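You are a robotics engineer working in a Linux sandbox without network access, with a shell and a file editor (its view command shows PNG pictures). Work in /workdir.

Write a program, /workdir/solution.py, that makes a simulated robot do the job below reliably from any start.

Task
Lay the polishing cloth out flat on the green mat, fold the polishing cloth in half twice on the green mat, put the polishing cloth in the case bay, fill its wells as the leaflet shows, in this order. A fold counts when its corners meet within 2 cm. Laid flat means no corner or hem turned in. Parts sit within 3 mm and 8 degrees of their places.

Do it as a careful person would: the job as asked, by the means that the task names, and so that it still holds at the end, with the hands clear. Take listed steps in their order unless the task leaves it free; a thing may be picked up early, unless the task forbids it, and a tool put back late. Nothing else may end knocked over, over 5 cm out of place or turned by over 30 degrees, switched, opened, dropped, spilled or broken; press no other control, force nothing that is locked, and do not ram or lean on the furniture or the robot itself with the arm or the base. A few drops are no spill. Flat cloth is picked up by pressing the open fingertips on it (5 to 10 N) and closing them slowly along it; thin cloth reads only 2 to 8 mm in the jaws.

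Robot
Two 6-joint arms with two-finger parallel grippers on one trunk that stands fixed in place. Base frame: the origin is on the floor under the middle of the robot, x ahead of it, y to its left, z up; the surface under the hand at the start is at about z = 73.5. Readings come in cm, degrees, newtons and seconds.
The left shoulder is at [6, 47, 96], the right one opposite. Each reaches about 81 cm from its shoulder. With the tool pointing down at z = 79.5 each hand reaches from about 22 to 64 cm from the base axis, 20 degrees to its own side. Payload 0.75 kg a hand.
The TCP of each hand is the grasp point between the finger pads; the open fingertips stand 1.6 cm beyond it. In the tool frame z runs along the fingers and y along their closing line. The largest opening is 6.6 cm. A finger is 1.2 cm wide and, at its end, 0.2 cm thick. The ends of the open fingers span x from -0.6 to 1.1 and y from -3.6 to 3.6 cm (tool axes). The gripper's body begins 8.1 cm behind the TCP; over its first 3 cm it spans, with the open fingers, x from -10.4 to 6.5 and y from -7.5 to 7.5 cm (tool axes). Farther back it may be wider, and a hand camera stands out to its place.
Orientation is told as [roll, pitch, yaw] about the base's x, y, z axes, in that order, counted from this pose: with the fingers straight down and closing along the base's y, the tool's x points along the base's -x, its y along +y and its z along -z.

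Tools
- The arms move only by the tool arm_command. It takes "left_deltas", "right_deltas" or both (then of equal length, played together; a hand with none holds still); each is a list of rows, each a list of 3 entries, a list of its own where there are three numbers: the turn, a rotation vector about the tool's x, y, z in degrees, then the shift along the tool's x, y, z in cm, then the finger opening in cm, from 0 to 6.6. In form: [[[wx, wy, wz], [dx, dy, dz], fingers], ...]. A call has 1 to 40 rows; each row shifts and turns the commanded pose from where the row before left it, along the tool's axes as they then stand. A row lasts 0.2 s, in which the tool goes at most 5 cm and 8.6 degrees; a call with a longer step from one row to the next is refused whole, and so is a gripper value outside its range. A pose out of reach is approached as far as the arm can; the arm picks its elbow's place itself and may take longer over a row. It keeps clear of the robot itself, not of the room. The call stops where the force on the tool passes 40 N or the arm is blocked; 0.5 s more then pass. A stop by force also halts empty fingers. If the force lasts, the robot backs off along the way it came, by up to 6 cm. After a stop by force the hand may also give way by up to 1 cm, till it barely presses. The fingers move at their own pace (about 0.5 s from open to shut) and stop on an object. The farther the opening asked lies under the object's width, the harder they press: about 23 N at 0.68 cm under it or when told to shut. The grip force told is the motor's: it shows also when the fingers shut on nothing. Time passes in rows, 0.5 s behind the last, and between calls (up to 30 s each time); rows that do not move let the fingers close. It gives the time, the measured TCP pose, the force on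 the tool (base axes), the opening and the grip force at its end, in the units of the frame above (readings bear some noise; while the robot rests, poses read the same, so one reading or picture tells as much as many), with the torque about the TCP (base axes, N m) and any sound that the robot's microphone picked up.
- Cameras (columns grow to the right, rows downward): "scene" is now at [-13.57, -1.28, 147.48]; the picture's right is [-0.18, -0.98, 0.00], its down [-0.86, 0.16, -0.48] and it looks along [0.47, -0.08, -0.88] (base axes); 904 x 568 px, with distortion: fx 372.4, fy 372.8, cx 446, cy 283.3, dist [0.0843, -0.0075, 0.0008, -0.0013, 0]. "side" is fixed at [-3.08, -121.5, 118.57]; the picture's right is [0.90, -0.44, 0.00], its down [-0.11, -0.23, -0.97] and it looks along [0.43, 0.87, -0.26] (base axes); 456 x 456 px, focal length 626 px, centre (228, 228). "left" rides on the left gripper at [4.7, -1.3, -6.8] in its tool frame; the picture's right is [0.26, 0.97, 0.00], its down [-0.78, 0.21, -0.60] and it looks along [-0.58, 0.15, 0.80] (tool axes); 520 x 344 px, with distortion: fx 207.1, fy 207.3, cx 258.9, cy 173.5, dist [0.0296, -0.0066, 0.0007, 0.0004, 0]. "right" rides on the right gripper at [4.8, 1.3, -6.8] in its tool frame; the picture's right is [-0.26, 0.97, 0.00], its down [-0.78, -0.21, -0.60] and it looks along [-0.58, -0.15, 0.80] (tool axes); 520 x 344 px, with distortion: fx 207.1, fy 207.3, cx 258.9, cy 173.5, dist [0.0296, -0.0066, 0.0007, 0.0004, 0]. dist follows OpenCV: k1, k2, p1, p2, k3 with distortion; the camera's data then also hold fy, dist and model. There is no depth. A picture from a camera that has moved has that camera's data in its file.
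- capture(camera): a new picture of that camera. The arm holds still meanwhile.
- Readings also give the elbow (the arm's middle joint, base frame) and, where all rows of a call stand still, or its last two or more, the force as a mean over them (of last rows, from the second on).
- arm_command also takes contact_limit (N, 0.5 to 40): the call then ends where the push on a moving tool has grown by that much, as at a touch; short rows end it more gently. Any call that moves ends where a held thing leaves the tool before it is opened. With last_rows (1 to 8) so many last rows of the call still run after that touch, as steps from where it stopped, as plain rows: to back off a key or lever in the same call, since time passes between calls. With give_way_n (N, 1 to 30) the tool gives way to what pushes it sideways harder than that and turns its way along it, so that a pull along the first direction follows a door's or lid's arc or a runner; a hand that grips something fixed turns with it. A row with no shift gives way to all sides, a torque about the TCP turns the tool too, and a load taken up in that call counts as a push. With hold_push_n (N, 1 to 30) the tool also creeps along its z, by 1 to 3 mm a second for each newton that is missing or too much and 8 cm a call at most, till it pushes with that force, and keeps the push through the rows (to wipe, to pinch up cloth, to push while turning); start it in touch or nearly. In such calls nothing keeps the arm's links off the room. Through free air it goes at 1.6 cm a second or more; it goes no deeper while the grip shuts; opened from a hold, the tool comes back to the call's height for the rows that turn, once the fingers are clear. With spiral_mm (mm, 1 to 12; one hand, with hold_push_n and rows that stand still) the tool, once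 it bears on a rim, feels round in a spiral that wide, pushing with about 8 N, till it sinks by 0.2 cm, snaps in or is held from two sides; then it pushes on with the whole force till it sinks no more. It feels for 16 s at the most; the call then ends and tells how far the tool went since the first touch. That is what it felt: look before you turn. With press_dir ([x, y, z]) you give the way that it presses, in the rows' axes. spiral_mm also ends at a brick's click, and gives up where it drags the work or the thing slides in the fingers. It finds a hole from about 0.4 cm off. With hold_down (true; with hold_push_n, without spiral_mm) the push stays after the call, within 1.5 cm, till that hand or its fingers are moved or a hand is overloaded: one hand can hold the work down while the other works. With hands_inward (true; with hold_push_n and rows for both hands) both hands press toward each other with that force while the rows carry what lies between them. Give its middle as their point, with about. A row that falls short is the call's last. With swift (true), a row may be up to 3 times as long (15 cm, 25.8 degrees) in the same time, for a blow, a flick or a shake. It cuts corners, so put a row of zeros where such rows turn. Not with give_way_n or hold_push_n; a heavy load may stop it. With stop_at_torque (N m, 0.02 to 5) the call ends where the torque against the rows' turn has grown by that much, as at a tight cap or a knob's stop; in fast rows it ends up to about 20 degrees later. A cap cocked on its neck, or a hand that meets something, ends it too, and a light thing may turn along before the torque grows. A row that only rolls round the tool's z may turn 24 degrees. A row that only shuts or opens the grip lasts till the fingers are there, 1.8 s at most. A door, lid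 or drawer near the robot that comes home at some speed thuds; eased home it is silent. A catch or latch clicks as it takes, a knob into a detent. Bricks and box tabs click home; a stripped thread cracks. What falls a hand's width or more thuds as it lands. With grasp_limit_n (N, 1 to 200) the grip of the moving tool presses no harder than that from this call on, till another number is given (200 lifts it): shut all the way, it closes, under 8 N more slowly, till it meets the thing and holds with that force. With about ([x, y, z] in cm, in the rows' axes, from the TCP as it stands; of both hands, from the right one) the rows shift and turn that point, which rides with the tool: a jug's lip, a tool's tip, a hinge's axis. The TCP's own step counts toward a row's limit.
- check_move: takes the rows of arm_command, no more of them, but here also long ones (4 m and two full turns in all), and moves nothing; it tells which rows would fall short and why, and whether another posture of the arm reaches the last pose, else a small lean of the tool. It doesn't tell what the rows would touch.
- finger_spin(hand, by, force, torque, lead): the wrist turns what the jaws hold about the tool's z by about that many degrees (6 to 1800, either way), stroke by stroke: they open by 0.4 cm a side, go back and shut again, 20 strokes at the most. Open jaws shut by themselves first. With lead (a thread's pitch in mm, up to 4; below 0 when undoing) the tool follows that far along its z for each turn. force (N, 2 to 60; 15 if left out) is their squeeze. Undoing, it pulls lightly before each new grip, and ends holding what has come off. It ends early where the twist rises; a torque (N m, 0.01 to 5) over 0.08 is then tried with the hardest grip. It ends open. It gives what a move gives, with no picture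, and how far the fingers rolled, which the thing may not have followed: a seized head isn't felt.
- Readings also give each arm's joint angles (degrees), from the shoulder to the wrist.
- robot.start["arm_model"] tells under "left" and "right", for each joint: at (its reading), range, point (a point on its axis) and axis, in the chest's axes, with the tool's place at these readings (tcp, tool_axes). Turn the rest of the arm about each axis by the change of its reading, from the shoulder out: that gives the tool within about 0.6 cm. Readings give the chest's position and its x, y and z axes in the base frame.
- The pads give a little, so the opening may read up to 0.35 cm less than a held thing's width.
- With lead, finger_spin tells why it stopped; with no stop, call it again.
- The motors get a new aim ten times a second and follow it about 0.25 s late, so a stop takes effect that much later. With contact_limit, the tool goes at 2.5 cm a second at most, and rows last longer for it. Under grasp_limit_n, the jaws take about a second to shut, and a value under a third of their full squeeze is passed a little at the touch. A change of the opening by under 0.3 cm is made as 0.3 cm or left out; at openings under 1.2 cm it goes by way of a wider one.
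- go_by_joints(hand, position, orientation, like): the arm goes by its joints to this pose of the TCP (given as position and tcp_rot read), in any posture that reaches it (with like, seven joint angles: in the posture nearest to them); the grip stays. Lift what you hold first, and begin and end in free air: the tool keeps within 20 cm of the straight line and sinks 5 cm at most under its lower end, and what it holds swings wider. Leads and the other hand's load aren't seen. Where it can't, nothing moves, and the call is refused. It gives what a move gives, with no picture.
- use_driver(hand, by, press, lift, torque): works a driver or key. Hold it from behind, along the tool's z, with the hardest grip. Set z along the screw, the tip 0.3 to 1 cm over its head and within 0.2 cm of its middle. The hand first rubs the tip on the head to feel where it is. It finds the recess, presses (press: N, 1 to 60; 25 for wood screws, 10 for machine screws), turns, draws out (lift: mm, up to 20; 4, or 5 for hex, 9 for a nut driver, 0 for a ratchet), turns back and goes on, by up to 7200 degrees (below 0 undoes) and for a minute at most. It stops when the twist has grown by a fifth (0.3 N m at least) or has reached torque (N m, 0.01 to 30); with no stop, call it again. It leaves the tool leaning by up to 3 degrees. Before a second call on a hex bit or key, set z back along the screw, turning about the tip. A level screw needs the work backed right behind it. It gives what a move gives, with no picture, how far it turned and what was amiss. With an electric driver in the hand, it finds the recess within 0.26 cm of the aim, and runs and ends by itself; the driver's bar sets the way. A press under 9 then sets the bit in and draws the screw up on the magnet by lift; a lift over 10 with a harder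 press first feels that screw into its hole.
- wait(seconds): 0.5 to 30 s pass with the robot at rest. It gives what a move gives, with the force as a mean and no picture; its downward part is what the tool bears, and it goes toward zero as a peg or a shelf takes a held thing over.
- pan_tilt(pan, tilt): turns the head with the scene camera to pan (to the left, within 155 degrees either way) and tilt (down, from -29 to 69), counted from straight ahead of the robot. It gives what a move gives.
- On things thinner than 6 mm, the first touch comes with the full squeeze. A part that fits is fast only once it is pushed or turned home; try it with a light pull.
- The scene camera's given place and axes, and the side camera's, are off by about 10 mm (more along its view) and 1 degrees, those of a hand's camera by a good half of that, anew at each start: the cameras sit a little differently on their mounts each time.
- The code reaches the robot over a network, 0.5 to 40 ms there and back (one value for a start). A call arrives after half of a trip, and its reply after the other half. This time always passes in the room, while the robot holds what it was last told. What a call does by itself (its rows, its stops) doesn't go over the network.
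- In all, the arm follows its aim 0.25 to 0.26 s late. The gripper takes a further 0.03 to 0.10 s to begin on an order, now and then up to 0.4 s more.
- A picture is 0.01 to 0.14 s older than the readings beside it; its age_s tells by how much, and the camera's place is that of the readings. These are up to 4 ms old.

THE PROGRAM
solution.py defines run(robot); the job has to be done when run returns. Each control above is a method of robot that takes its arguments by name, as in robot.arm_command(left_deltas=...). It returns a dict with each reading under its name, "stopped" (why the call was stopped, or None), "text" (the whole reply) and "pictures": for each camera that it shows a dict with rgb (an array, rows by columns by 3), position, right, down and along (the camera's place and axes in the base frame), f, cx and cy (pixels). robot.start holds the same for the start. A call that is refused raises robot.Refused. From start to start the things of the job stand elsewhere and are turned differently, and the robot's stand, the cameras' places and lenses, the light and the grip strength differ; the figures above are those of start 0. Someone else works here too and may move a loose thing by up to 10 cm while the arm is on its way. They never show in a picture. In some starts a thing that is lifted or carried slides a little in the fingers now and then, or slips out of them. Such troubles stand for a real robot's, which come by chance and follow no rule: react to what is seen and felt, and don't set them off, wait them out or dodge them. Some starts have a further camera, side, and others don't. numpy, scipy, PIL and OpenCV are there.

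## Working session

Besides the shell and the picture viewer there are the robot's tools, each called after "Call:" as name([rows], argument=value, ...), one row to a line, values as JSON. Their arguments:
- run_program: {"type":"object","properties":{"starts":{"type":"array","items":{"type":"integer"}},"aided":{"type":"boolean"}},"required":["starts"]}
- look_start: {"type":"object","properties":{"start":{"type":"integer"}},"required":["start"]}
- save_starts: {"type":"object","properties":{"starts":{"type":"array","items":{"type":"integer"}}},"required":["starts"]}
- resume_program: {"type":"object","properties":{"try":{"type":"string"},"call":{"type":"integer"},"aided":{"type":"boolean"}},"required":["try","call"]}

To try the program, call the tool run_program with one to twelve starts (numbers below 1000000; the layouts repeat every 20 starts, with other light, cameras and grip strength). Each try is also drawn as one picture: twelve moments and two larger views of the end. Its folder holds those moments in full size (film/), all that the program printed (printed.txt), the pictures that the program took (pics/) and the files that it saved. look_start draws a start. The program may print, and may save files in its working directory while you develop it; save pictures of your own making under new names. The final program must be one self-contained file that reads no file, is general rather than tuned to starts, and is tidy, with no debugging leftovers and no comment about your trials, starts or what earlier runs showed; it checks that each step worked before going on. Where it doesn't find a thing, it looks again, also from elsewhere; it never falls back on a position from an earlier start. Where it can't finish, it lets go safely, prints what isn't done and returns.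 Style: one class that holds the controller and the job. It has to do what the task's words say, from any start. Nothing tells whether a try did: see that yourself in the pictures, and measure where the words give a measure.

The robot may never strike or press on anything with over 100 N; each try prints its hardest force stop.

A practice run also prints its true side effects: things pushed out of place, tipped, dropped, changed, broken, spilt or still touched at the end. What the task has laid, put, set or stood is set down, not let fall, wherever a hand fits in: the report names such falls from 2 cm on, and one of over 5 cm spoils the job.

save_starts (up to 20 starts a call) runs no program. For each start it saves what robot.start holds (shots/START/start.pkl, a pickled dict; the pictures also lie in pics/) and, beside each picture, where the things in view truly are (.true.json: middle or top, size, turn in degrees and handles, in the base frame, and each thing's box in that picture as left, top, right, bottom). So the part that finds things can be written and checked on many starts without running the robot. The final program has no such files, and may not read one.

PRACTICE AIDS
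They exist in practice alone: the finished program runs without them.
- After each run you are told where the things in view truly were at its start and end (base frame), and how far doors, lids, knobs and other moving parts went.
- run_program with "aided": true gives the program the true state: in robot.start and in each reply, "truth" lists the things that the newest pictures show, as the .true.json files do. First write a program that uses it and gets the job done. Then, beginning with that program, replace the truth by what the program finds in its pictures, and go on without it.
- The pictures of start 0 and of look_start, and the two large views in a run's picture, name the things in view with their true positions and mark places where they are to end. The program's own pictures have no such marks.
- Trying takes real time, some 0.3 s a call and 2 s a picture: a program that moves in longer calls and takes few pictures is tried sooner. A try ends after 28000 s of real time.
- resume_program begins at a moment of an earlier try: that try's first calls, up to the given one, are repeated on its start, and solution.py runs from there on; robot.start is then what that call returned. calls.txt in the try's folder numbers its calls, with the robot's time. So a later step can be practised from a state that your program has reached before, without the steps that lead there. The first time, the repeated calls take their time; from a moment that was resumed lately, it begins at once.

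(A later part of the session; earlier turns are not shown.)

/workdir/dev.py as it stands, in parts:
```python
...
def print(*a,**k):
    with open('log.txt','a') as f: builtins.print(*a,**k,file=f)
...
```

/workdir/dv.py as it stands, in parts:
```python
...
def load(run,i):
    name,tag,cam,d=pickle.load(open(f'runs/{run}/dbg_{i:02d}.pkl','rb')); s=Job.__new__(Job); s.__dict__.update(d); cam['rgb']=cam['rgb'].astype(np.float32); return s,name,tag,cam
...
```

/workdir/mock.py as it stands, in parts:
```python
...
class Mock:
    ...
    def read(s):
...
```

```bash
cd /workdir && cat > tmp/t11.py <<'E'
import sys,glob,re
rows=[]
for r in sys.argv[1:]:
  for d in sorted(glob.glob(f'runs/{r}*')):
    L=open(d+'/log.txt').read().split('\n')
    for i,l in enumerate(L):
        m=re.search(r'\] far (left|right)',l)
        if not m: continue
        rest=L[i:i+45]; g=lambda pat:next((x for x in rest if re.search(pat,x)),'')
        dn=g('down off'); up=g(r'\] pinch'); 
        hs=' '.join('%s y%s l%s F%s'%(h,y,le,F.split(',')[-1].strip()) for h,y,le,F in re.findall(r'\| (\w) at .*? yaw (-?\d+) lean (\d+) F \[(.*?)\]',dn))
        ops=' '.join(re.findall(r'op ([\d.]+)',up))
        rows.append((int(d.split('start')[1])%20,d[-3:],m.group(1)[0],hs,ops,re.sub(r' +',' ',g('R square at')).split('R square at')[-1].split(' t=')[0],re.sub(r' +',' ',g('R square along'))[14:]))
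for r in sorted(rows): print(*r)
E
python3 tmp/t11.py 102 103 104
```

```text
0 500 l l y0 l0 F17.6 r y0 l26 F16.1 0.15 0.22  [-9.02 -1.9 0. ] 0 cost 14 rolls [-6. 18.]  [ 0.1 -0.4 0.1 0.2] out [ 0.5 -0.2 -0.2 -0.2] z [0.5 0.3 0.1 0.7] SPREAD 0.88 #6
0 520 l l y1 l1 F18.3 r y2 l27 F15.9 0.16 0.26  [-6. -0.11 0. ] 15 cost 14 rolls [-6. 21.]  [ 0.9 0. 0.3 -1.2] out [ 0.1 -0.4 -0.3 0.6] z [0.5 0.3 0.1 1.1] SPREAD 2.28 #5
0 540 l l y3 l1 F14.2 r y3 l27 F14.7 0.21 0.29  [-6. -0.01 0. ] 15 cost 13 rolls [-3. 18.]  [ 0.2 -0.5 0.5 -0.2] out [ 0.5 -0.1 -0.9 0.6] z [0.5 0.3 0.1 0.7] SPREAD 1.81 #5
1 501 l l y1 l0 F14.7 r y30 l33 F15.5 0.17 0.23  [-1.49 -2. 0. ] 45 cost 12 rolls [ 6. 27.] 
2 522 l l y1 l1 F17.3 r y2 l26 F12.9 0.17 0.23  [-3. 0.04 0. ] 30 cost 9 rolls [15. 27.]  [ 0. -0. 0.4 -0.4] out [ 0.8 -0.6 -0.6 0.4] z [0.4 0.3 0.1 0.9] SPREAD 1.53 #5
2 542 l l y1 l0 F13.3 r y1 l27 F16.5 0.15 0.25  [-3. 0.02 0. ] 30 cost 9 rolls [15. 27.]  [ 0.5 -0.5 -0.1 0. ] out [ 0.6 -0.3 -0.9 0.6] z [0.4 0.2 0.1 1. ] SPREAD 1.69 #5
3 503 l l y2 l1 F11.1 r y1 l27 F13.5 0.27 0.19  [-9.03 -1.84 0. ] 0 cost 11 rolls [ 3. 18.]  [-0.1 -0.4 0.3 0.2] out [ 0.2 -0.2 -0.2 0.1] z [1.3 0.2 0.3 1.2] SPREAD 1.24 #6
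4 524 l l y-1 l6 F15.4 r y-1 l30 F16.3 0.16 0.24  [-8.97 2.11 0. ] 0 cost 13 rolls [-6. 18.]  [ 0.3 -0.3 0.2 -0.2] out [ 0.5 -0.3 -0.8 0.6] z [0.6 0.3 0.1 0.9] SPREAD 1.66 #5
4 544 l l y3 l7 F17.5 r y3 l31 F16.0 0.24 0.21  [-8.98 2.08 0. ] 0 cost 13 rolls [-6. 18.]  [ 0.9 -0.6 -0.1 -0.2] out [ 0.7 -0.3 -1.3 0.8] z [0.2 0.1 0.1 0.3] SPREAD 2.28 #5
6 526 l l y-3 l1 F14.6 r y-4 l27 F14.9 0.22 0.19  [-9.02 -1.9 0. ] 0 cost 11 rolls [ 6. 18.]  [ 2.7 0.7 -1.2 -2. ] out [ 0.9 -0.5 -2.3 1.9] z [0.1 0.1 0.4 0.1] SPREAD 5.05 #6
6 546 l l y-2 l0 F15.7 r y-1 l27 F16.3 0.23 0.21  [-8.99 -2.06 0. ] 0 cost 11 rolls [ 6. 21.]  [-1.8 -0.1 1.2 0.7] out [ 0. 0.6 0. -0.7] z [0.6 0.6 0.2 0.1] SPREAD 3.03 #6
7 507 r r y1 l2 F14.8 l y2 l27 F13.0 0.2 0.2  [-9. -4.01 0. ] -15 cost 11 rolls [12. 30.]  [ 1.5 0.3 -3.2 1.4] out [ 0.1 -0.1 1.3 -1.3] z [0.4 0.2 0.1 0.8] SPREAD 5.35 #5
7 547 r r y1 l4 F15.8 l y1 l30 F13.7 0.0 0.21  
8 528 l l y0 l1 F16.2 r y2 l27 F13.8 0.82 0.17  [-8.96 2.16 0. ] 0 cost 12 rolls [ 0. 18.]  [ 1.7 -0.6 -1.3 0.1] out [ 0.9 -1. -1.4 1.4] z [0.1 0.2 0.1 1. ] SPREAD 3.78 #5
8 548 l l y3 l1 F15.1 r y3 l26 F13.5 0.2 0.31  [-9.01 1.95 0. ] 0 cost 12 rolls [ 0. 18.]  [ 1.4 -1.8 -0.7 1.2] out [-0.9 1.8 0.8 -1.6] z [0.3 0.3 0.1 0.4] SPREAD 4.54 #7
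10 510 l l y1 l0 F13.5 r y1 l27 F12.8 0.15 0.2  [-3. -2. 0.] 30 cost 10 rolls [ 9. 21.]  [ 2. -1.2 -0.9 0.1] out [ 0.3 -0.4 -0.6 0.8] z [0.4 0.2 0.1 0.2] SPREAD 3.26 #18
10 530 l l y-1 l0 F14.4 r y9 l28 F16.4 0.2 0.23  [-1.5 0.03 0. ] 45 cost 10 rolls [12. 33.]  [ 0.5 -0.5 -0. -0. ] out [ 0.3 -0.4 -0.7 0.7] z [0.5 0.3 0.1 0.6] SPREAD 1.50 #5
10 550 l l y1 l0 F12.7 r y2 l27 F16.1 0.0 0.18  [-6. -3.99 0. ] 15 cost 10 rolls [ 9. 18.]  [-3.1 -6.7 2.3 7.5] out [ 0.2 -2.2 2.6 -0.6] z [1.8 0.2 0.8 0.2] SPREAD 14.28 #5
12 512 l l y3 l1 F11.9 r y4 l26 F17.0 0.59 0.3  [-1.5 0. 0. ] 45 cost 13 rolls [ 3. 33.]  [ 0.5 -0.2 -0.1 -0.2] out [ 0.3 -0.6 -0.3 0.6] z [0.5 0.3 0.1 0.7] SPREAD 1.27 #5
12 552 l l y2 l1 F15.1 r y2 l26 F14.4 0.2 0.3  [-6.07 -3.89 0. ] 15 cost 13 rolls [-3. 21.]  [ 0.3 -0.1 -0. -0.2] out [ 0.2 -0.3 -0.4 0.4] z [0.4 0.2 0.1 1.1] SPREAD 1.26 #5
13 533 l l y0 l2 F13.2 r y1 l26 F13.6 0.01 0.22  
13 553 l l y2 l0 F14.4 r y2 l26 F13.9 0.18 0.18  [-2.99 -2.01 0. ] 30 cost 13 rolls [ 0. 27.]  [ -2.7 -10.7 6.6 6.9] out [ 0.2 -1.5 0.4 0.9] z [0.1 0.1 0.1 0.3] SPREAD 17.74 #6
14 514 l l y1 l0 F14.0 r y21 l29 F13.9 0.16 0.22  [-6.08 -5.92 0. ] 15 cost 10 rolls [12. 12.]  [-0. -0. 0.6 -0.6] out [ 0.2 -0.4 -0.4 0.5] z [0.4 0.3 0.1 0.5] SPREAD 1.54 #7
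17 537 l l y-3 l1 F15.2 r y-3 l27 F17.5 0.26 0.18  [-6. 0.02 0. ] 15 cost 11 rolls [ 6. 15.]  [-0.8 0.6 1.3 -1. ] out [ 0.6 0.1 -0.5 -0.2] z [0.2 0.1 0.3 0.1] SPREAD 2.36 #7
```

```bash
cd /workdir && python3 sq.py 8 11 104_start540:5 104_start542:5 104_start552:5 104_start544:5 104_start546:6 104_start548:7 103_start528:5 102_start507:5 102_start510:18 103_start526:6 103_start520:5 103_start537:7 103_start522:5 103_start524:5 103_start530:5 102_start514:7
```

```text
(no output)
```

View /workdir/tmp/m.png

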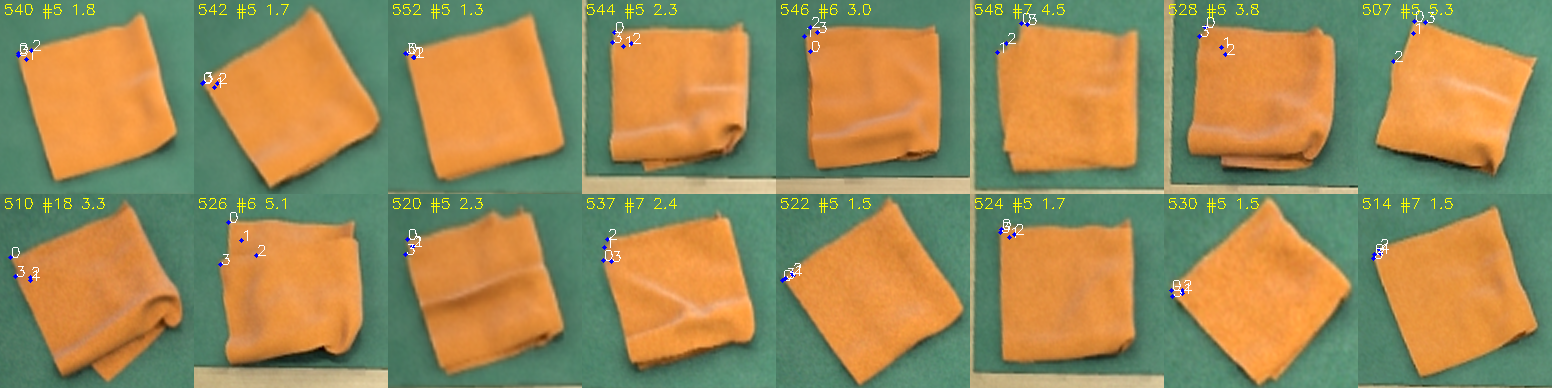

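```bash
cd /workdir && ls; ls tmp | grep -v '^var_' | tr '\n' ' '; echo; ls runs/104_start540 | tr '\n' ' '; echo; for d in runs/0[3-9]*; do n=$(grep -c 'SPREAD' $d/log.txt 2>/dev/null); [ "$n" != "0" ] && [ -n "$n" ] && echo -n "${d#runs/}:$(grep -o 'SPREAD[^#]*' $d/log.txt | sed 's/SPREAD \(3d \)\?//; s/ 2d.*//' | tr -d ' ' | tr '\n' ',') "; done
```

```text
__pycache__
base.py
cm.py
cu.py
dev.py
dv.py
exp.py
fing.py
hm.py
hp.py
ident.py
kin.py
lg.py
lg2.sh
mock.py
mont.py
pdata.py
pics
plan1.py
rs.sh
runs
shots
solution.py
sq.py
src
src_079
src_086
src_090
src_093
src_095
src_096
src_102
src_103
start0
tm.py
tmp
tw.py
v.sh
vis.py
vv.sh
vw.py
vw2.py
a.py all.py b.py c.png c0.py e.png e.py e1.py ed.py exp8.py exp_c.py exp_cyc.py exp_f2.py exp_fold.py exp_full.py exp_gather.py exp_re.py exp_v2.py feas.py h.png ih.py k.py l.txt layouts.pkl m.png m0.png m1.png m2.png mk.py mk2.py mock p1.py p2.py p3.py parts.py prof.py prof2.py side0.png side2.png sv.py t1.py t10.py t11.py t2.py t3.py t4.py t5.py t6.py t7.py t8.py t9.py tilt.py wells.py x.py 
calls.txt film film.png log.txt pic_bay.pkl pics printed.txt snap_00.pkl snap_01.pkl snap_02.pkl snap_03.pkl snap_04.pkl snap_05.pkl snap_06.pkl snap_07.pkl solution.py state_00.pkl state_01.pkl state_02.pkl state_03.pkl state_04.pkl state_05.pkl state_06.pkl state_07.pkl top_00.png top_01.png top_02.png top_03.png top_04.png top_05.png top_06.png top_07.png 
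030_start0:27.06, 031_start0:12.94, 034_start0:12.34, 038_start0:24.57, 039_start0:4.06, 040_start0:6.44, 041_start0:7.08, 043_start0:7.81, 044_start0:5.71, 045_start0:29.11, 046_start0:4.43, 052_start0:6.62, 053_start0:3.06, 054_start0:1.44, 055_start0:2.99,6.18,3.77, 056_start0:3.20,4.23,3.13, 057_start0:2.08,2.16, 058_start0:1.72,1.68, 059_start0:1.56,1.56, 060_start0:1.76,2.34, 061_start0:11.11, 062_start0:8.42, 063_start0:2.53, 064_start0:14.04, 065_start0:2.56, 066_start0:1.42, 067_start0:1.68,1.50, 081_start240:18.78, 081_start370:3.04, 081_start391:3.81, 085_start391:5.16, 087_start391:16.53, 088_start240:28.72, 089_start391:14.37, 090_start240:20.45, 091_start391:2.22, 092_start240:1.50, 093_start400:5.74,4.54t=279, 093_start402:2.01,1.70t=256, 093_start404:1.98,1.49t=633, 093_start406:1.10,2.79t=289, 093_start408:2.93,1.79t=270, 093_start414:21.00, 093_start430:1.39,1.27t=439, 093_start438:1.57,1.41t=549, 095_start442:1.97, 095_start449:1.74, 096_start463:13.10,17.93, 096_start464:4.07,3.86, 096_start467:3.67,6.00, 096_start480:4.12, 096_start482:4.49,5.28, 096_start488:2.41,4.32,4.78, 096_start491:3.53, 096_start496:4.50,5.63, 096_start499:3.68, 097_start480:4.12t=224,3.00t=235,3.66t=236,4.00t=244,4.00t=253,3.91t=269,5.04t=272,4.53t=275,4.53t=284,4.99t=294,4.65t=295,4.40t=298, 098_start427:14.41, 099_start427:1.16, 
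```

```bash
cd /workdir && for n in 031 034 039 040 041 043 044 046 052 053 061 062 063 064 065; do echo "#### $n"; grep -v '^import\|^from' runs/${n}_start0/solution.py | cut -c1-210 | tail -n 9 | head -n 7; done 2>&1 | head -130
```

```text
#### 031
    yaw=heading(inward)
    for dx,z in ((1,6),(3,12),(5,18),(5,24)):
        print(s.carry([{h:(p+inward*dx+UP*z,yaw,22)}],1.5)); c=at_height(p+inward*5,MAT_Z+12); s.trace('z',[h])
        view(s,'side',f'z{z}',c,16); view(s,'scene',f'z{z}',c,16)
    s.snap('hung')
    q=p+inward*5
    s.carry([{h:(q+vec(0,7,23),yaw,22)}],1.5); s.robot.wait(seconds=1)
#### 034
    q={h:G[h]['tip']+toward(G[h]['yaw'])*inset[h] for h in HANDS}; c=(q['left']+q['right'])/2; psi=heading(q['left']-q['right']); u=toward(psi-90)
    print(s.carry([H(c+u*x,psi,z,span) for x,z in ((12,10),(5,5),(1,2))],2))
    goal={h:(at_height(c+toward(psi)*SIDE[h]*span/2,MAT_Z+1.2),s.aim(h)[1]) for h in HANDS}
    for _ in range(3): s.steer(goal)
    s.trace('placed',HANDS); print({h:goal[h][0]-s.mat for h in HANDS}); s.snap('placed')
    for h in HANDS: s.shot(h,h)
    s.let_go(*HANDS)
#### 039
    st={k:s.station(k) for k in HANDS}; g=s.hand_gap(); c=at_height(s.pose('left')[0]+s.pose('right')[0],0)/2
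    H=lambda dy,z,span:{k:(at_height(c+inward*SIDE[k]*span/2+along*dy,MAT_Z+z),st[k][1],st[k][2]) for k in HANDS}
    s.carry([H(0,17,g)],1.5); span=taut(s,lambda sp:H(0,17,sp),g,4,1.6); print('gap',g,'span',span)
    s.snap('hung'); view(s,'side','hung',at_height(c,MAT_Z+9),12); view(s,'scene','hung',at_height(c,MAT_Z+9),12)
    s.carry([H(5,16.5,span)],1); s.robot.wait(seconds=1)
    print(s.carry([H(5,15.5,span),H(-4,8,span),H(-10,3.5,span),H(-13,1.3,span)],3))
    s.trace('laid',HANDS); s.let_go(*HANDS)
#### 040
    st={k:s.station(k) for k in HANDS}; g=s.hand_gap(); c=at_height(s.pose('left')[0]+s.pose('right')[0],0)/2
    H=lambda dy,z,span:{k:(at_height(c+inward*SIDE[k]*span/2+along*dy,MAT_Z+z),st[k][1],st[k][2]) for k in HANDS}
    s.carry([H(0,17,g)],1.5); span=taut(s,lambda sp:H(0,17,sp),g,4,1.6); print('gap',g,'span',span)
    s.snap('hung'); view(s,'side','hung',at_height(c,MAT_Z+11),12); view(s,'scene','hung',at_height(c,MAT_Z+11),12)
    s.carry([H(9,16.5,span)],1); s.robot.wait(seconds=1)
    print(s.carry([H(9,14.5,span),H(1,7.5,span),H(-5,3.2,span),H(-8,1.3,span)],3))
    s.trace('laid',HANDS); s.let_go(*HANDS)
#### 041
    st={k:s.station(k) for k in HANDS}; g=s.hand_gap(); c=at_height(s.pose('left')[0]+s.pose('right')[0],0)/2
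    H=lambda dy,z,span:{k:(at_height(c+inward*SIDE[k]*span/2+along*dy,MAT_Z+z),st[k][1],st[k][2]) for k in HANDS}
    s.carry([H(0,17,g)],1.5); span=taut(s,lambda sp:H(0,17,sp),g,4,1.6); print('gap',g,'span',span)
    s.snap('hung'); view(s,'side','hung',at_height(c,MAT_Z+11),12); view(s,'scene','hung',at_height(c,MAT_Z+11),12)
    s.carry([H(9,16.5,span)],1); s.robot.wait(seconds=1)
    print(s.carry([H(9,14.5,span),H(1,7.5,span),H(-5,3.2,span),H(-8,1.3,span)],3))
    s.trace('laid',HANDS); s.let_go(*HANDS)
#### 043
    st={k:s.station(k) for k in HANDS}; g=s.hand_gap(); c=at_height(s.pose('left')[0]+s.pose('right')[0],0)/2
    H=lambda dy,z,span:{k:(at_height(c+inward*SIDE[k]*span/2+along*dy,MAT_Z+z),st[k][1],st[k][2]) for k in HANDS}
    s.carry([H(0,17,g)],1.5); span=taut(s,lambda sp:H(0,17,sp),g,3,1.4); print('gap',g,'span',span)
    s.snap('hung'); view(s,'side','hung',at_height(c,MAT_Z+9),12); view(s,'scene','hung',at_height(c,MAT_Z+9),12)
    s.carry([H(5,16.5,span)],1); s.robot.wait(seconds=1)
    print(s.carry([H(5,15.5,span),H(-4,8,span),H(-10,3.5,span),H(-13,1.3,span)],3))
    s.trace('laid',HANDS); s.let_go(*HANDS)
#### 044
    st={k:s.station(k) for k in HANDS}; g=s.hand_gap(); c=at_height(s.pose('left')[0]+s.pose('right')[0],0)/2
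    H=lambda dy,z,span:{k:(at_height(c+inward*SIDE[k]*span/2+along*dy,MAT_Z+z),st[k][1],st[k][2]) for k in HANDS}
    s.carry([H(0,17,g)],1.5); span=taut(s,lambda sp:H(0,17,sp),g,3,1.4); print('gap',g,'span',span)
    s.snap('hung'); view(s,'side','hung',at_height(c,MAT_Z+9),12); view(s,'scene','hung',at_height(c,MAT_Z+9),12)
    s.carry([H(5,16.5,span)],1); s.robot.wait(seconds=1)
    print(s.carry([H(5,15.5,span),H(-4,8,span),H(-10,3.5,span),H(-13,1.3,span)],3))
    s.trace('laid',HANDS); s.let_go(*HANDS)
#### 046
    st={k:s.station(k) for k in HANDS}; g=s.hand_gap(); c=at_height(s.pose('left')[0]+s.pose('right')[0],0)/2
    H=lambda dy,z,span:{k:(at_height(c+inward*SIDE[k]*span/2+along*dy,MAT_Z+z),st[k][1],st[k][2]) for k in HANDS}
    s.carry([H(0,17,g)],1.5); span=taut(s,lambda sp:H(0,17,sp),g,3,1.4); print('gap',g,'span',span)
    s.snap('hung'); view(s,'side','hung',at_height(c,MAT_Z+9),12); view(s,'scene','hung',at_height(c,MAT_Z+9),12)
    s.carry([H(9,16.5,span)],1); s.robot.wait(seconds=1)
    print(s.carry([H(9,15.5,span),H(0,8,span),H(-6,3.5,span),H(-9,1.3,span)],3))
    s.trace('laid',HANDS); s.let_go(*HANDS)
#### 052
def run(robot):
    s=Dev.restore(robot,'050_start0',8); v=variant()
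    o,cs,A=s.see_cloth()
    c,psi=fold2_pinch(s,cs)
    fold2_lay(s,c,psi)
#### 053
def run(robot):
    s=Dev.restore(robot,'050_start0',8); v=variant()
    o,cs,A=s.see_cloth()
    c,psi=fold2_pinch(s,cs,d=(1.0,1.4)[v],inset=0.05)
    fold2_lay(s,c,psi)
#### 061
def run(robot):
    s=Dev.restore(robot,'050_start0',8); v=variant()
    o,cs,A=s.see_cloth()
    if v<2: fold2_across(s,cs,(2.6,3.4)[v])
    else: fold2_pinch(s,cs,1.4,0.05)
    fold2_lay2(s)
#### 062
def run(robot):
    s=Dev.restore(robot,'050_start0',8); v=variant()
    o,cs,A=s.see_cloth()
    if v<2: fold2_across(s,cs,(2.6,3.4)[v])
    else: fold2_pinch(s,cs,1.4,0.05)
    fold2_lay2(s)
#### 063
def run(robot):
    s=Dev.restore(robot,'050_start0',8); v=variant()
    o,cs,A=s.see_cloth()
    if v<2: fold2_across(s,cs,(2.6,3.4)[v])
    else: fold2_pinch(s,cs,1.4,0.05)
    fold2_lay2(s)
#### 064
def run(robot):
    s=Dev.restore(robot,'050_start0',8); v=variant()
    o,cs,A=s.see_cloth()
    fold2_pinch(s,cs,1.4,0.05,(1.3,1.7,2.1)[v])
    fold2_lay2(s)
#### 065
def run(robot):
    s=Dev.restore(robot,'050_start0',8); v=variant()
    o,cs,A=s.see_cloth()
    fold2_pinch(s,cs,1.4,0.05,(1.3,1.7,2.1)[v])
    fold2_lay2(s)
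```

```bash
cd /workdir && cat > tmp/t12.py <<'E'
# top views (from both hand cameras) of the strip after the stroke, contrast raised
import sys,glob,re,cv2,numpy as np,json
ims=[]
def top(f,half=(11,17)):
    j=json.load(open(f[:-4]+'.json')); im=cv2.imread(f).astype(np.float32); return im,j
for r in sys.argv[2:]:
    d=glob.glob(f'runs/*start{r}')[0]; L=open(d+'/log.txt').read().split('\n')
    i=next(i for i,l in enumerate(L) if re.search(r'hem .* fold .* width',l)); n=int(L[i][1:].split(']')[0])
    sp=next((l.split('SPREAD')[1][:5] for l in L[i:] if 'SPREAD' in l),'')
    fs=sorted(glob.glob(d+'/pics/*.png'),key=lambda f:int(f.split('/')[-1].split('_')[0])); fs=[f for f in fs if not f.split('/')[-1].startswith('000')]
    caps=[int(re.match(r'\d+',l).group()) for l in open(d+'/calls.txt') if 'capture' in l]
    k=sum(c<=n for c in caps)
    f=fs[k-2+int(sys.argv[1])]
    im=cv2.imread(f)[::-1,::-1][120:344,40:480].astype(np.float32); g=im.mean(2); cl=(im[...,2]>1.5*im[...,0]); m=np.median(g[cl])
    g=np.clip((np.log(cv2.GaussianBlur(im[...,2]+im[...,1],(0,0),0.7)+1)-np.log(np.median((im[...,2]+im[...,1])[cl])))*420+140,0,255)
    im=np.where(cl[...,None],g[...,None],im*0.5).astype(np.uint8); cv2.putText(im,d[-3:]+sp,(3,14),0,.5,(0,255,255)); ims.append(im)
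cols=4; ims+=[ims[0]*0]*(-len(ims)%cols); cv2.imwrite('tmp/m%s.png'%sys.argv[1],np.vstack([np.hstack(ims[i:i+cols]) for i in range(0,len(ims),cols)]))
E
R="540 542 552 500 522 524 530 514 544 546 548 528 507 510 520 537 550 553 547 512"; python3 tmp/t12.py 0 $R; python3 tmp/t12.py 1 $R
```

```text
(no output)
```

View /workdir/tmp/m0.png

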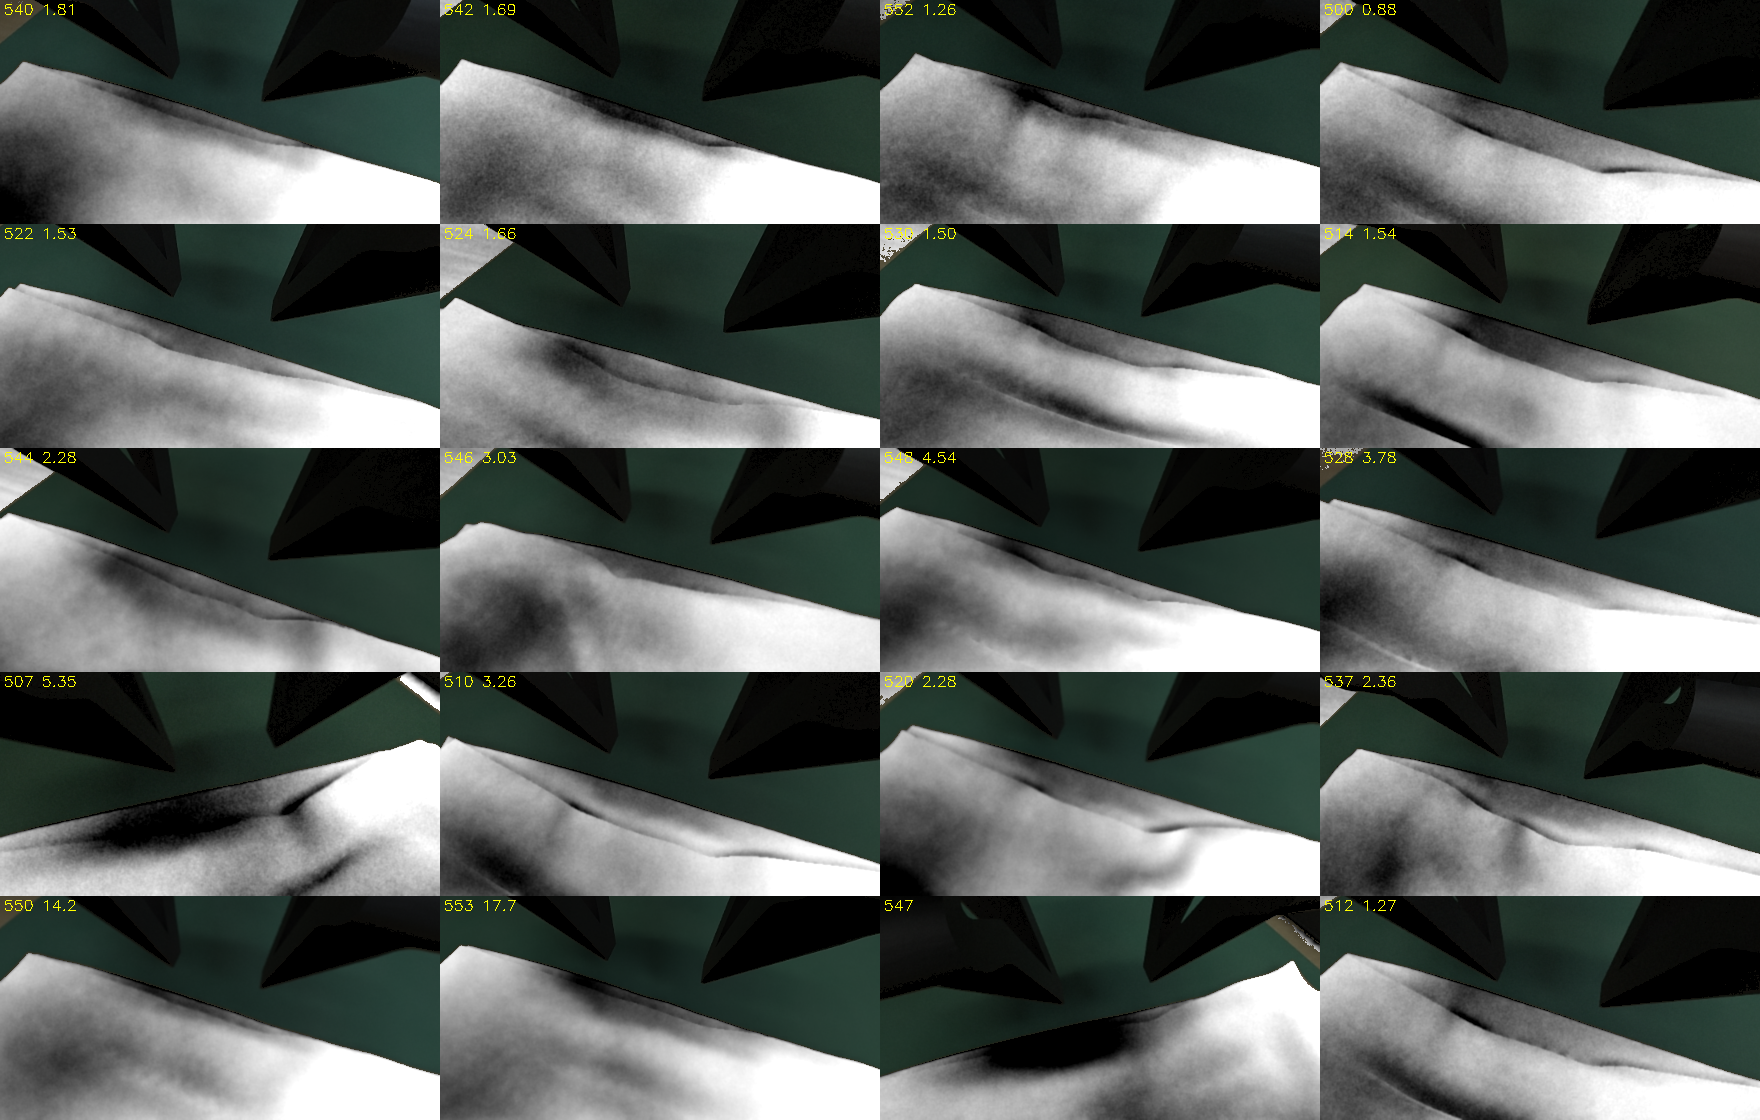

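View /workdir/tmp/m1.png

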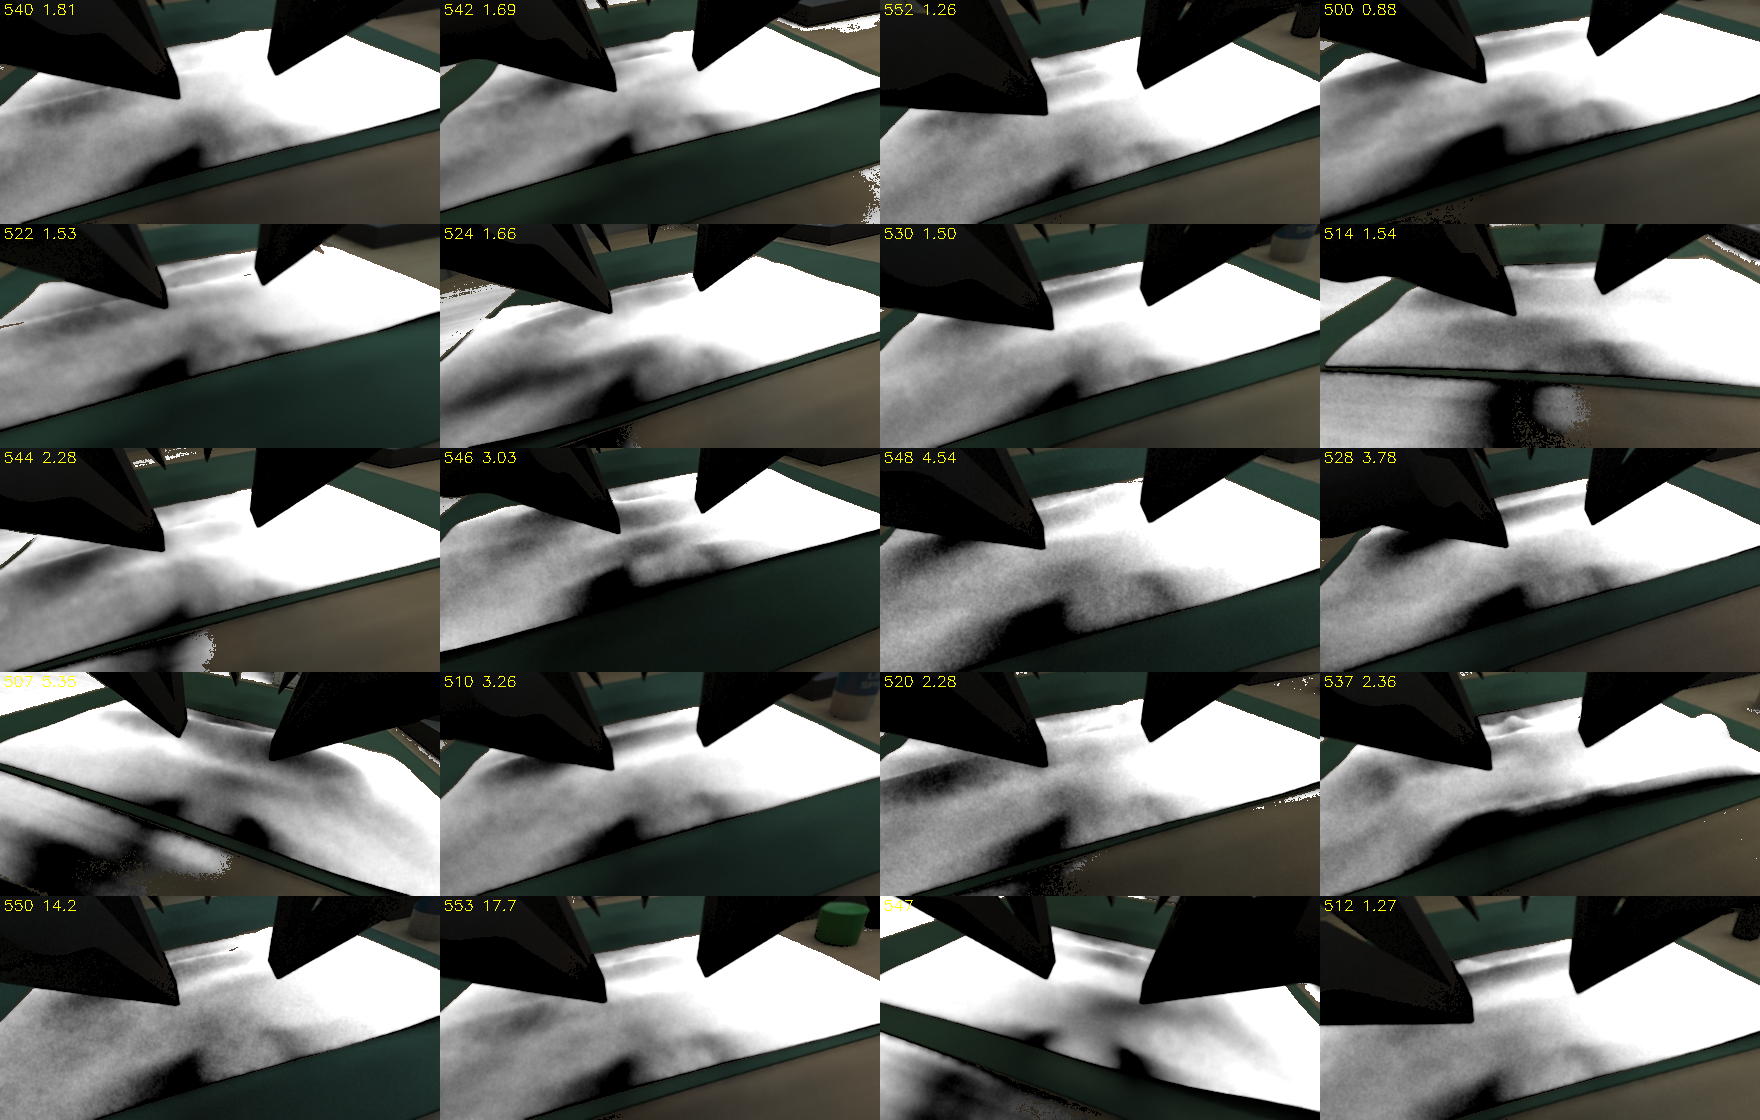

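```bash
cd /workdir && for v in 093 095 096; do echo "## $v"; grep -n 'fold + \|fold -\|across \* [0-9]\|self.pinch(spots' src_$v/50_fold.py | cut -c1-190; done; python3 tmp/t11.py 092 093 095 096 098 099 | cut -c1-200; for s in 540 542 552 544 546 548; do grep -A8 'width' runs/104_start$s/log.txt | grep -E 'down off|\] pinch|apart' | sed 's/.*| r/ r/' | cut -c1-150; echo; done
```

```text
## 093
77:                right = self.level_spot("right", fold + toward(across) * self.RIN, across + skew, least, 0, 1.7)
149:        self.trace("scene %s %s seen %s" % (hem - self.mat, fold - self.mat, [p if p is None else p - self.mat for p in seen.values()]), [])
153:        self.touch_down({"left": (spots["left"][0] - across * 1.3, spots["left"][1])})
161:        spots = None if hem is None or fold is None else self.strip_spots(hem + shift, fold + shift)
164:        self.trace("hem %s fold %s width %.2f" % (hem - self.mat, fold - self.mat, (hem - fold) @ across), [])
166:        return self.pinch(spots, 0.2)
## 095
80:                second = self.level_spot(near, fold + toward(across) * self.RIN, across - SIDE[near] * skew, least, 0, 1.7)
150:        self.trace("R far %s scene %s %s seen %s" % (far, hem - self.mat, fold - self.mat, [p if p is None else p - self.mat for p in seen]), [])
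164:        spots = self.strip_spots(hem + shift, fold + shift, far)[1] or spots
165:        self.trace("R hem %s fold %s width %.2f" % (hem - self.mat, fold - self.mat, (hem - fold) @ across), [])
167:        return heading(across) if self.pinch(spots, 0.2) else None
## 096
80:                second = self.level_spot(near, fold + toward(across) * self.RIN, across - SIDE[near] * skew, least, 0, 1.7)
150:        self.trace("R far %s scene %s %s seen %s" % (far, hem - self.mat, fold - self.mat, [p if p is None else p - self.mat for p in seen]), [])
164:        spots = self.strip_spots(hem + shift, fold + shift, far)[1] or spots
165:        self.trace("R hem %s fold %s width %.2f" % (hem - self.mat, fold - self.mat, (hem - fold) @ across), [])
167:        return heading(across) if self.pinch(spots, 0.2) else None
 r at [-16.9  -0.1   0.5] lag [-0.5 -0.1 -1.3] yaw 3 lean 27 F [-6.5, -17.4, 14.7] op 4.11 gf 0.1
 r at [-17.1  -0.7   1.2] lag [0.2 0.6 1.7] yaw 3 lean 26 F [0.6, 2.5, -5.0] op 0.29 gf 6.9
 r at [-17.1  -0.7   1.2] lag [0.2 0.6 1.7] yaw 3 lean 26 F [0.6, 2.5, -5.0] op 0.29 gf 6.9

 r at [-14.   -2.    0.5] lag [-0.5 -0.  -1.7] yaw 1 lean 27 F [-6.0, -19.8, 16.5] op 4.25 gf 0.0
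 r at [-14.2  -2.6   1.1] lag [0.1 0.6 1.8] yaw 1 lean 26 F [-0.1, 0.1, -5.8] op 0.25 gf 31.9
 r at [-14.2  -2.6   1.1] lag [0.1 0.6 1.8] yaw 1 lean 26 F [-0.1, 0.1, -5.8] op 0.25 gf 31.9

 r at [-17.   -1.7   0.4] lag [-0.5 -0.3 -1.9] yaw 2 lean 26 F [-7.9, -21.7, 14.4] op 4.39 gf 2.6
 r at [-17.2  -2.2   1.8] lag [0.1 0.4 1.1] yaw 1 lean 26 F [3.6, 13.6, -5.9] op 0.3 gf 8.6
 r at [-17.2  -2.2   1.8] lag [0.1 0.4 1.1] yaw 1 lean 26 F [3.6, 13.6, -5.9] op 0.3 gf 8.6

 r at [-17.1   2.7   0.4] lag [-0.5  0.  -1.2] yaw 3 lean 31 F [-6.5, -17.3, 16.0] op 4.23 gf 0.1
 r at [-17.2   2.5   1.7] lag [-0.   0.3  1.3] yaw 3 lean 30 F [4.9, 12.6, -6.5] op 0.21 gf 26.7
 r at [-17.2   2.5   1.7] lag [-0.   0.3  1.3] yaw 3 lean 30 F [4.9, 12.6, -6.5] op 0.21 gf 26.7

 r at [-13.2   0.    0.4] lag [-0.2  0.4 -0.7] yaw -1 lean 27 F [-6.9, -16.3, 16.3] op 4.39 gf 3.7
 r at [-13.2  -1.    0.9] lag [0.1 0.9 2. ] yaw -1 lean 26 F [2.8, 11.5, -6.3] op 0.21 gf 11.7
 r at [-13.2  -1.    0.9] lag [0.1 0.9 2. ] yaw -1 lean 26 F [2.8, 11.5, -6.3] op 0.21 gf 11.7

 r at [-15.4   1.6   0.5] lag [-0.4  0.3 -0.8] yaw 3 lean 26 F [-5.2, -13.4, 13.5] op 4.24 gf 0.1
 r at [-15.3   1.4   1.7] lag [-0.1  0.3  1.2] yaw 3 lean 26 F [2.5, 13.2, -6.1] op 0.31 gf 4.2
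 r at [-15.3   1.4   1.7] lag [-0.1  0.3  1.2] yaw 3 lean 26 F [2.5, 13.2, -6.1] op 0.31 gf 4.2
```

```bash
cd /workdir && grep -n 'RIN' src_09?/*.py runs/09[2-9]*/solution.py | grep '=' | grep -v level_spot | awk -F: '{print $1,$3,$4}' | sed 's/_start[0-9]*//' | sort -u | cut -c1-200; for d in runs/09[1-9]*; do grep -q 'width' $d/log.txt || continue; echo "${d#runs/} $(grep -m1 -A12 'width' $d/log.txt | grep -m1 '\] pinch' | grep -o 'op [0-9.]*' | tr '\n' ' ') $(grep -m1 -o 'width [0-9.]*' $d/log.txt) $(grep -m1 'SPREAD' $d/log.txt | sed 's/  */ /g' | cut -c1-140) $(grep -m1 -i 'R.*rin\|variant' $d/log.txt | cut -c1-60)"; done
```

```text
src_093/50_fold.py     OVERLAP, ALPHA, SHIFT, RIN, SLIDE, TILT, PULL = 0.6, 10, 0, 0.8, 1.6, 0, 0 
src_095/50_fold.py     ALPHA, SHIFT, RIN, SLIDE, TILT, PULL, BACK = 13, 0, 0.8, 1.6, 0, 0, 19 
src_096/50_fold.py     ALPHA, SHIFT, RIN, SLIDE, TILT, PULL, BACK = 13, 0, 0.8, 1.6, 0, 0, 19 
091_start391 op 0.27 op 0.21  width 14.63 R square along [ 0.5 -0. -0.9 0.4] out [ 0.1 -0.4 1. -0.7] z [0.6 0.4 0.4 1.1] SPREAD 2.22 #7 
092_start240 op 0.18 op 0.21  width 14.55 R square along [-0. 0.4 -0.1 -0.2] out [ 0.3 -0.4 0.6 -0.5] z [0.5 0.3 0.1 1.1] SPREAD 1.50 #7 
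093_start400 op 0.24 op 0.19  width 14.67 R square along [ 1.3 0.8 -3.5 1.4] out [ 0.3 -0. 1.3 -1.6] z [0.2 0.1 0.1 0.5] SPREAD 5.74 #6 
093_start402 op 0.17 op 0.24  width 14.72 R square along [ 0.3 0.3 0.3 -0.9] out [ 0.3 -0.5 -0.5 0.8] z [0.5 0.3 0.1 1. ] SPREAD 2.01 #5 
093_start404 op 0.25 op 0.17  width 14.63 R square along [ 0.4 -0.3 0.2 -0.2] out [ 0.1 -0.1 -0.6 0.5] z [1. 0.1 0.1 1.7] SPREAD 1.98 #16 
093_start406 op 0.0 op 0.0  width 14.47 R square along [ 0.6 -0.1 -0.1 -0.4] out [ 0.4 -0.5 -0.3 0.4] z [0.4 0.2 0.1 0.5] SPREAD 1.10 #6 
093_start408 op 0.22 op 0.22  width 14.92 R square along [ 0.4 -0.5 0.2 -0.1] out [ 0.8 -0.8 -1.4 1.5] z [0.1 0.2 0.1 0.4] SPREAD 2.93 #6 
093_start414 op 0.2 op 0.2  width 13.24 R square along [ 2.4 3.9 7.3 -13.6] out [-0.1 -2.7 0.3 2.5] z [ 2.3 1.1 0.4 -0.1] SPREAD 21.00 #10     s.setup(); s.survey(); print('R done',s.do_cloth())
093_start427 op 0.0 op 0.0  width 14.67  
093_start430 op 0.0 op 0.0  width 14.75 R square along [ 0. 0.1 0.1 -0.2] out [ 0.4 -0.3 -0.6 0.5] z [1. 0.2 0.1 0.9] SPREAD 1.39 #10 
093_start438 op 0.0 op 0.0  width 14.71 R square along [-0. 0.7 -0. -0.7] out [ 0.2 -0.2 -0.4 0.5] z [0.3 0.3 0.1 0.4] SPREAD 1.57 #12 
095_start442 op 0.22 op 0.22  width 14.51 R square along [-0. -0.1 0.5 -0.3] out [ 0.6 -0.2 -0.9 0.5] z [0.4 0.2 0.1 1.1] SPREAD 1.97 #5 
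095_start449 op 0.22 op 0.28  width 14.64 R square along [ 0.1 -0.1 0.3 -0.3] out [ 0.3 -0.5 -0.6 0.7] z [0.5 0.4 0.1 1.1] SPREAD 1.74 #8 
096_start463 op 0.16 op 0.78  width 14.63 R square along [ 5.8 2.9 -2. -6.6] out [-0.8 1.6 -4.4 3.4] z [0.6 0.6 0.3 0.2] SPREAD 13.10 #8 
096_start464 op 0.2 op 0.2  width 14.53 R square along [ 1.8 -1.6 -1.1 0.9] out [-1.1 1.1 1. -0.8] z [0.2 0.6 0.1 0.5] SPREAD 4.07 #6 
096_start467 op 0.23 op 0.17  width 14.64 R square along [ 1.2 1.1 -1.8 -0.6] out [-1.1 0.4 1. -0.4] z [0.5 0.1 0.8 1.3] SPREAD 3.67 #9 
096_start480 op 0.17 op 0.23  width 14.50 R square along [ 1.7 -0.8 -1.5 0.6] out [-1.4 1.1 1.2 -0.9] z [0.2 0.6 0.1 0.5] SPREAD 4.12 #5 
096_start482 op 0.25 op 0.3  width 14.75 R square along [ 1.8 -1.1 -1.9 1.2] out [-1.7 1.2 1. -0.5] z [0.1 0.1 0.1 0.7] SPREAD 4.49 #9 
096_start488 op 0.76 op 0.22  width 14.67 R square along [-0.2 0.5 0. -0.3] out [ 0.9 -1.4 0.3 0.3] z [0.7 0.6 0.1 0.8] SPREAD 2.41 #6 
096_start491 op 0.15 op 0.73  width 14.70 R square along [ 1.6 -1.2 -1.2 0.7] out [-1.1 1.1 0.9 -0.8] z [0.2 0.4 0.1 0.7] SPREAD 3.53 #6 
096_start496 op 0.27 op 0.22  width 14.54 R square along [ 2.2 -0.1 -1.6 -0.6] out [-1.3 1.4 1.1 -1.1] z [0.2 0.1 0.1 1.1] SPREAD 4.50 #10 
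096_start499 op 0.23 op 0.2  width 14.28 R square along [ 1.5 -1. 0.1 -0.5] out [-1.4 1.3 -0.2 0.3] z [0.3 0.3 0.1 0.5] SPREAD 3.68 #5 
097_start480 op 0.33   R before radial [ 0.2 0.2 -0.2 -0.2] lateral [-2.2 1.3 1.9 -1. ] z [0.2 0.6 0.1 0.5] mean [-3.5 14.2] SPREAD 4.12 t=224 R variant 1.3 2.6 1
098_start427 op 0.2 op 0.18  width 14.38 R square along [-5.7 -6.6 5.5 6.8] out [ 2.6 -4.4 0.9 0.9] z [0.1 0.1 0.1 0.1] SPREAD 14.41 #1 R variant {'ROLL': 0}
099_start427 op 0.21 op 0.82  width 14.58 R square along [-0.1 0.3 0.1 -0.3] out [ 0.4 -0.2 -0.4 0.2] z [0.6 0.5 0.1 1. ] SPREAD 1.16 #1 R variant {'ROLL': 33}
```

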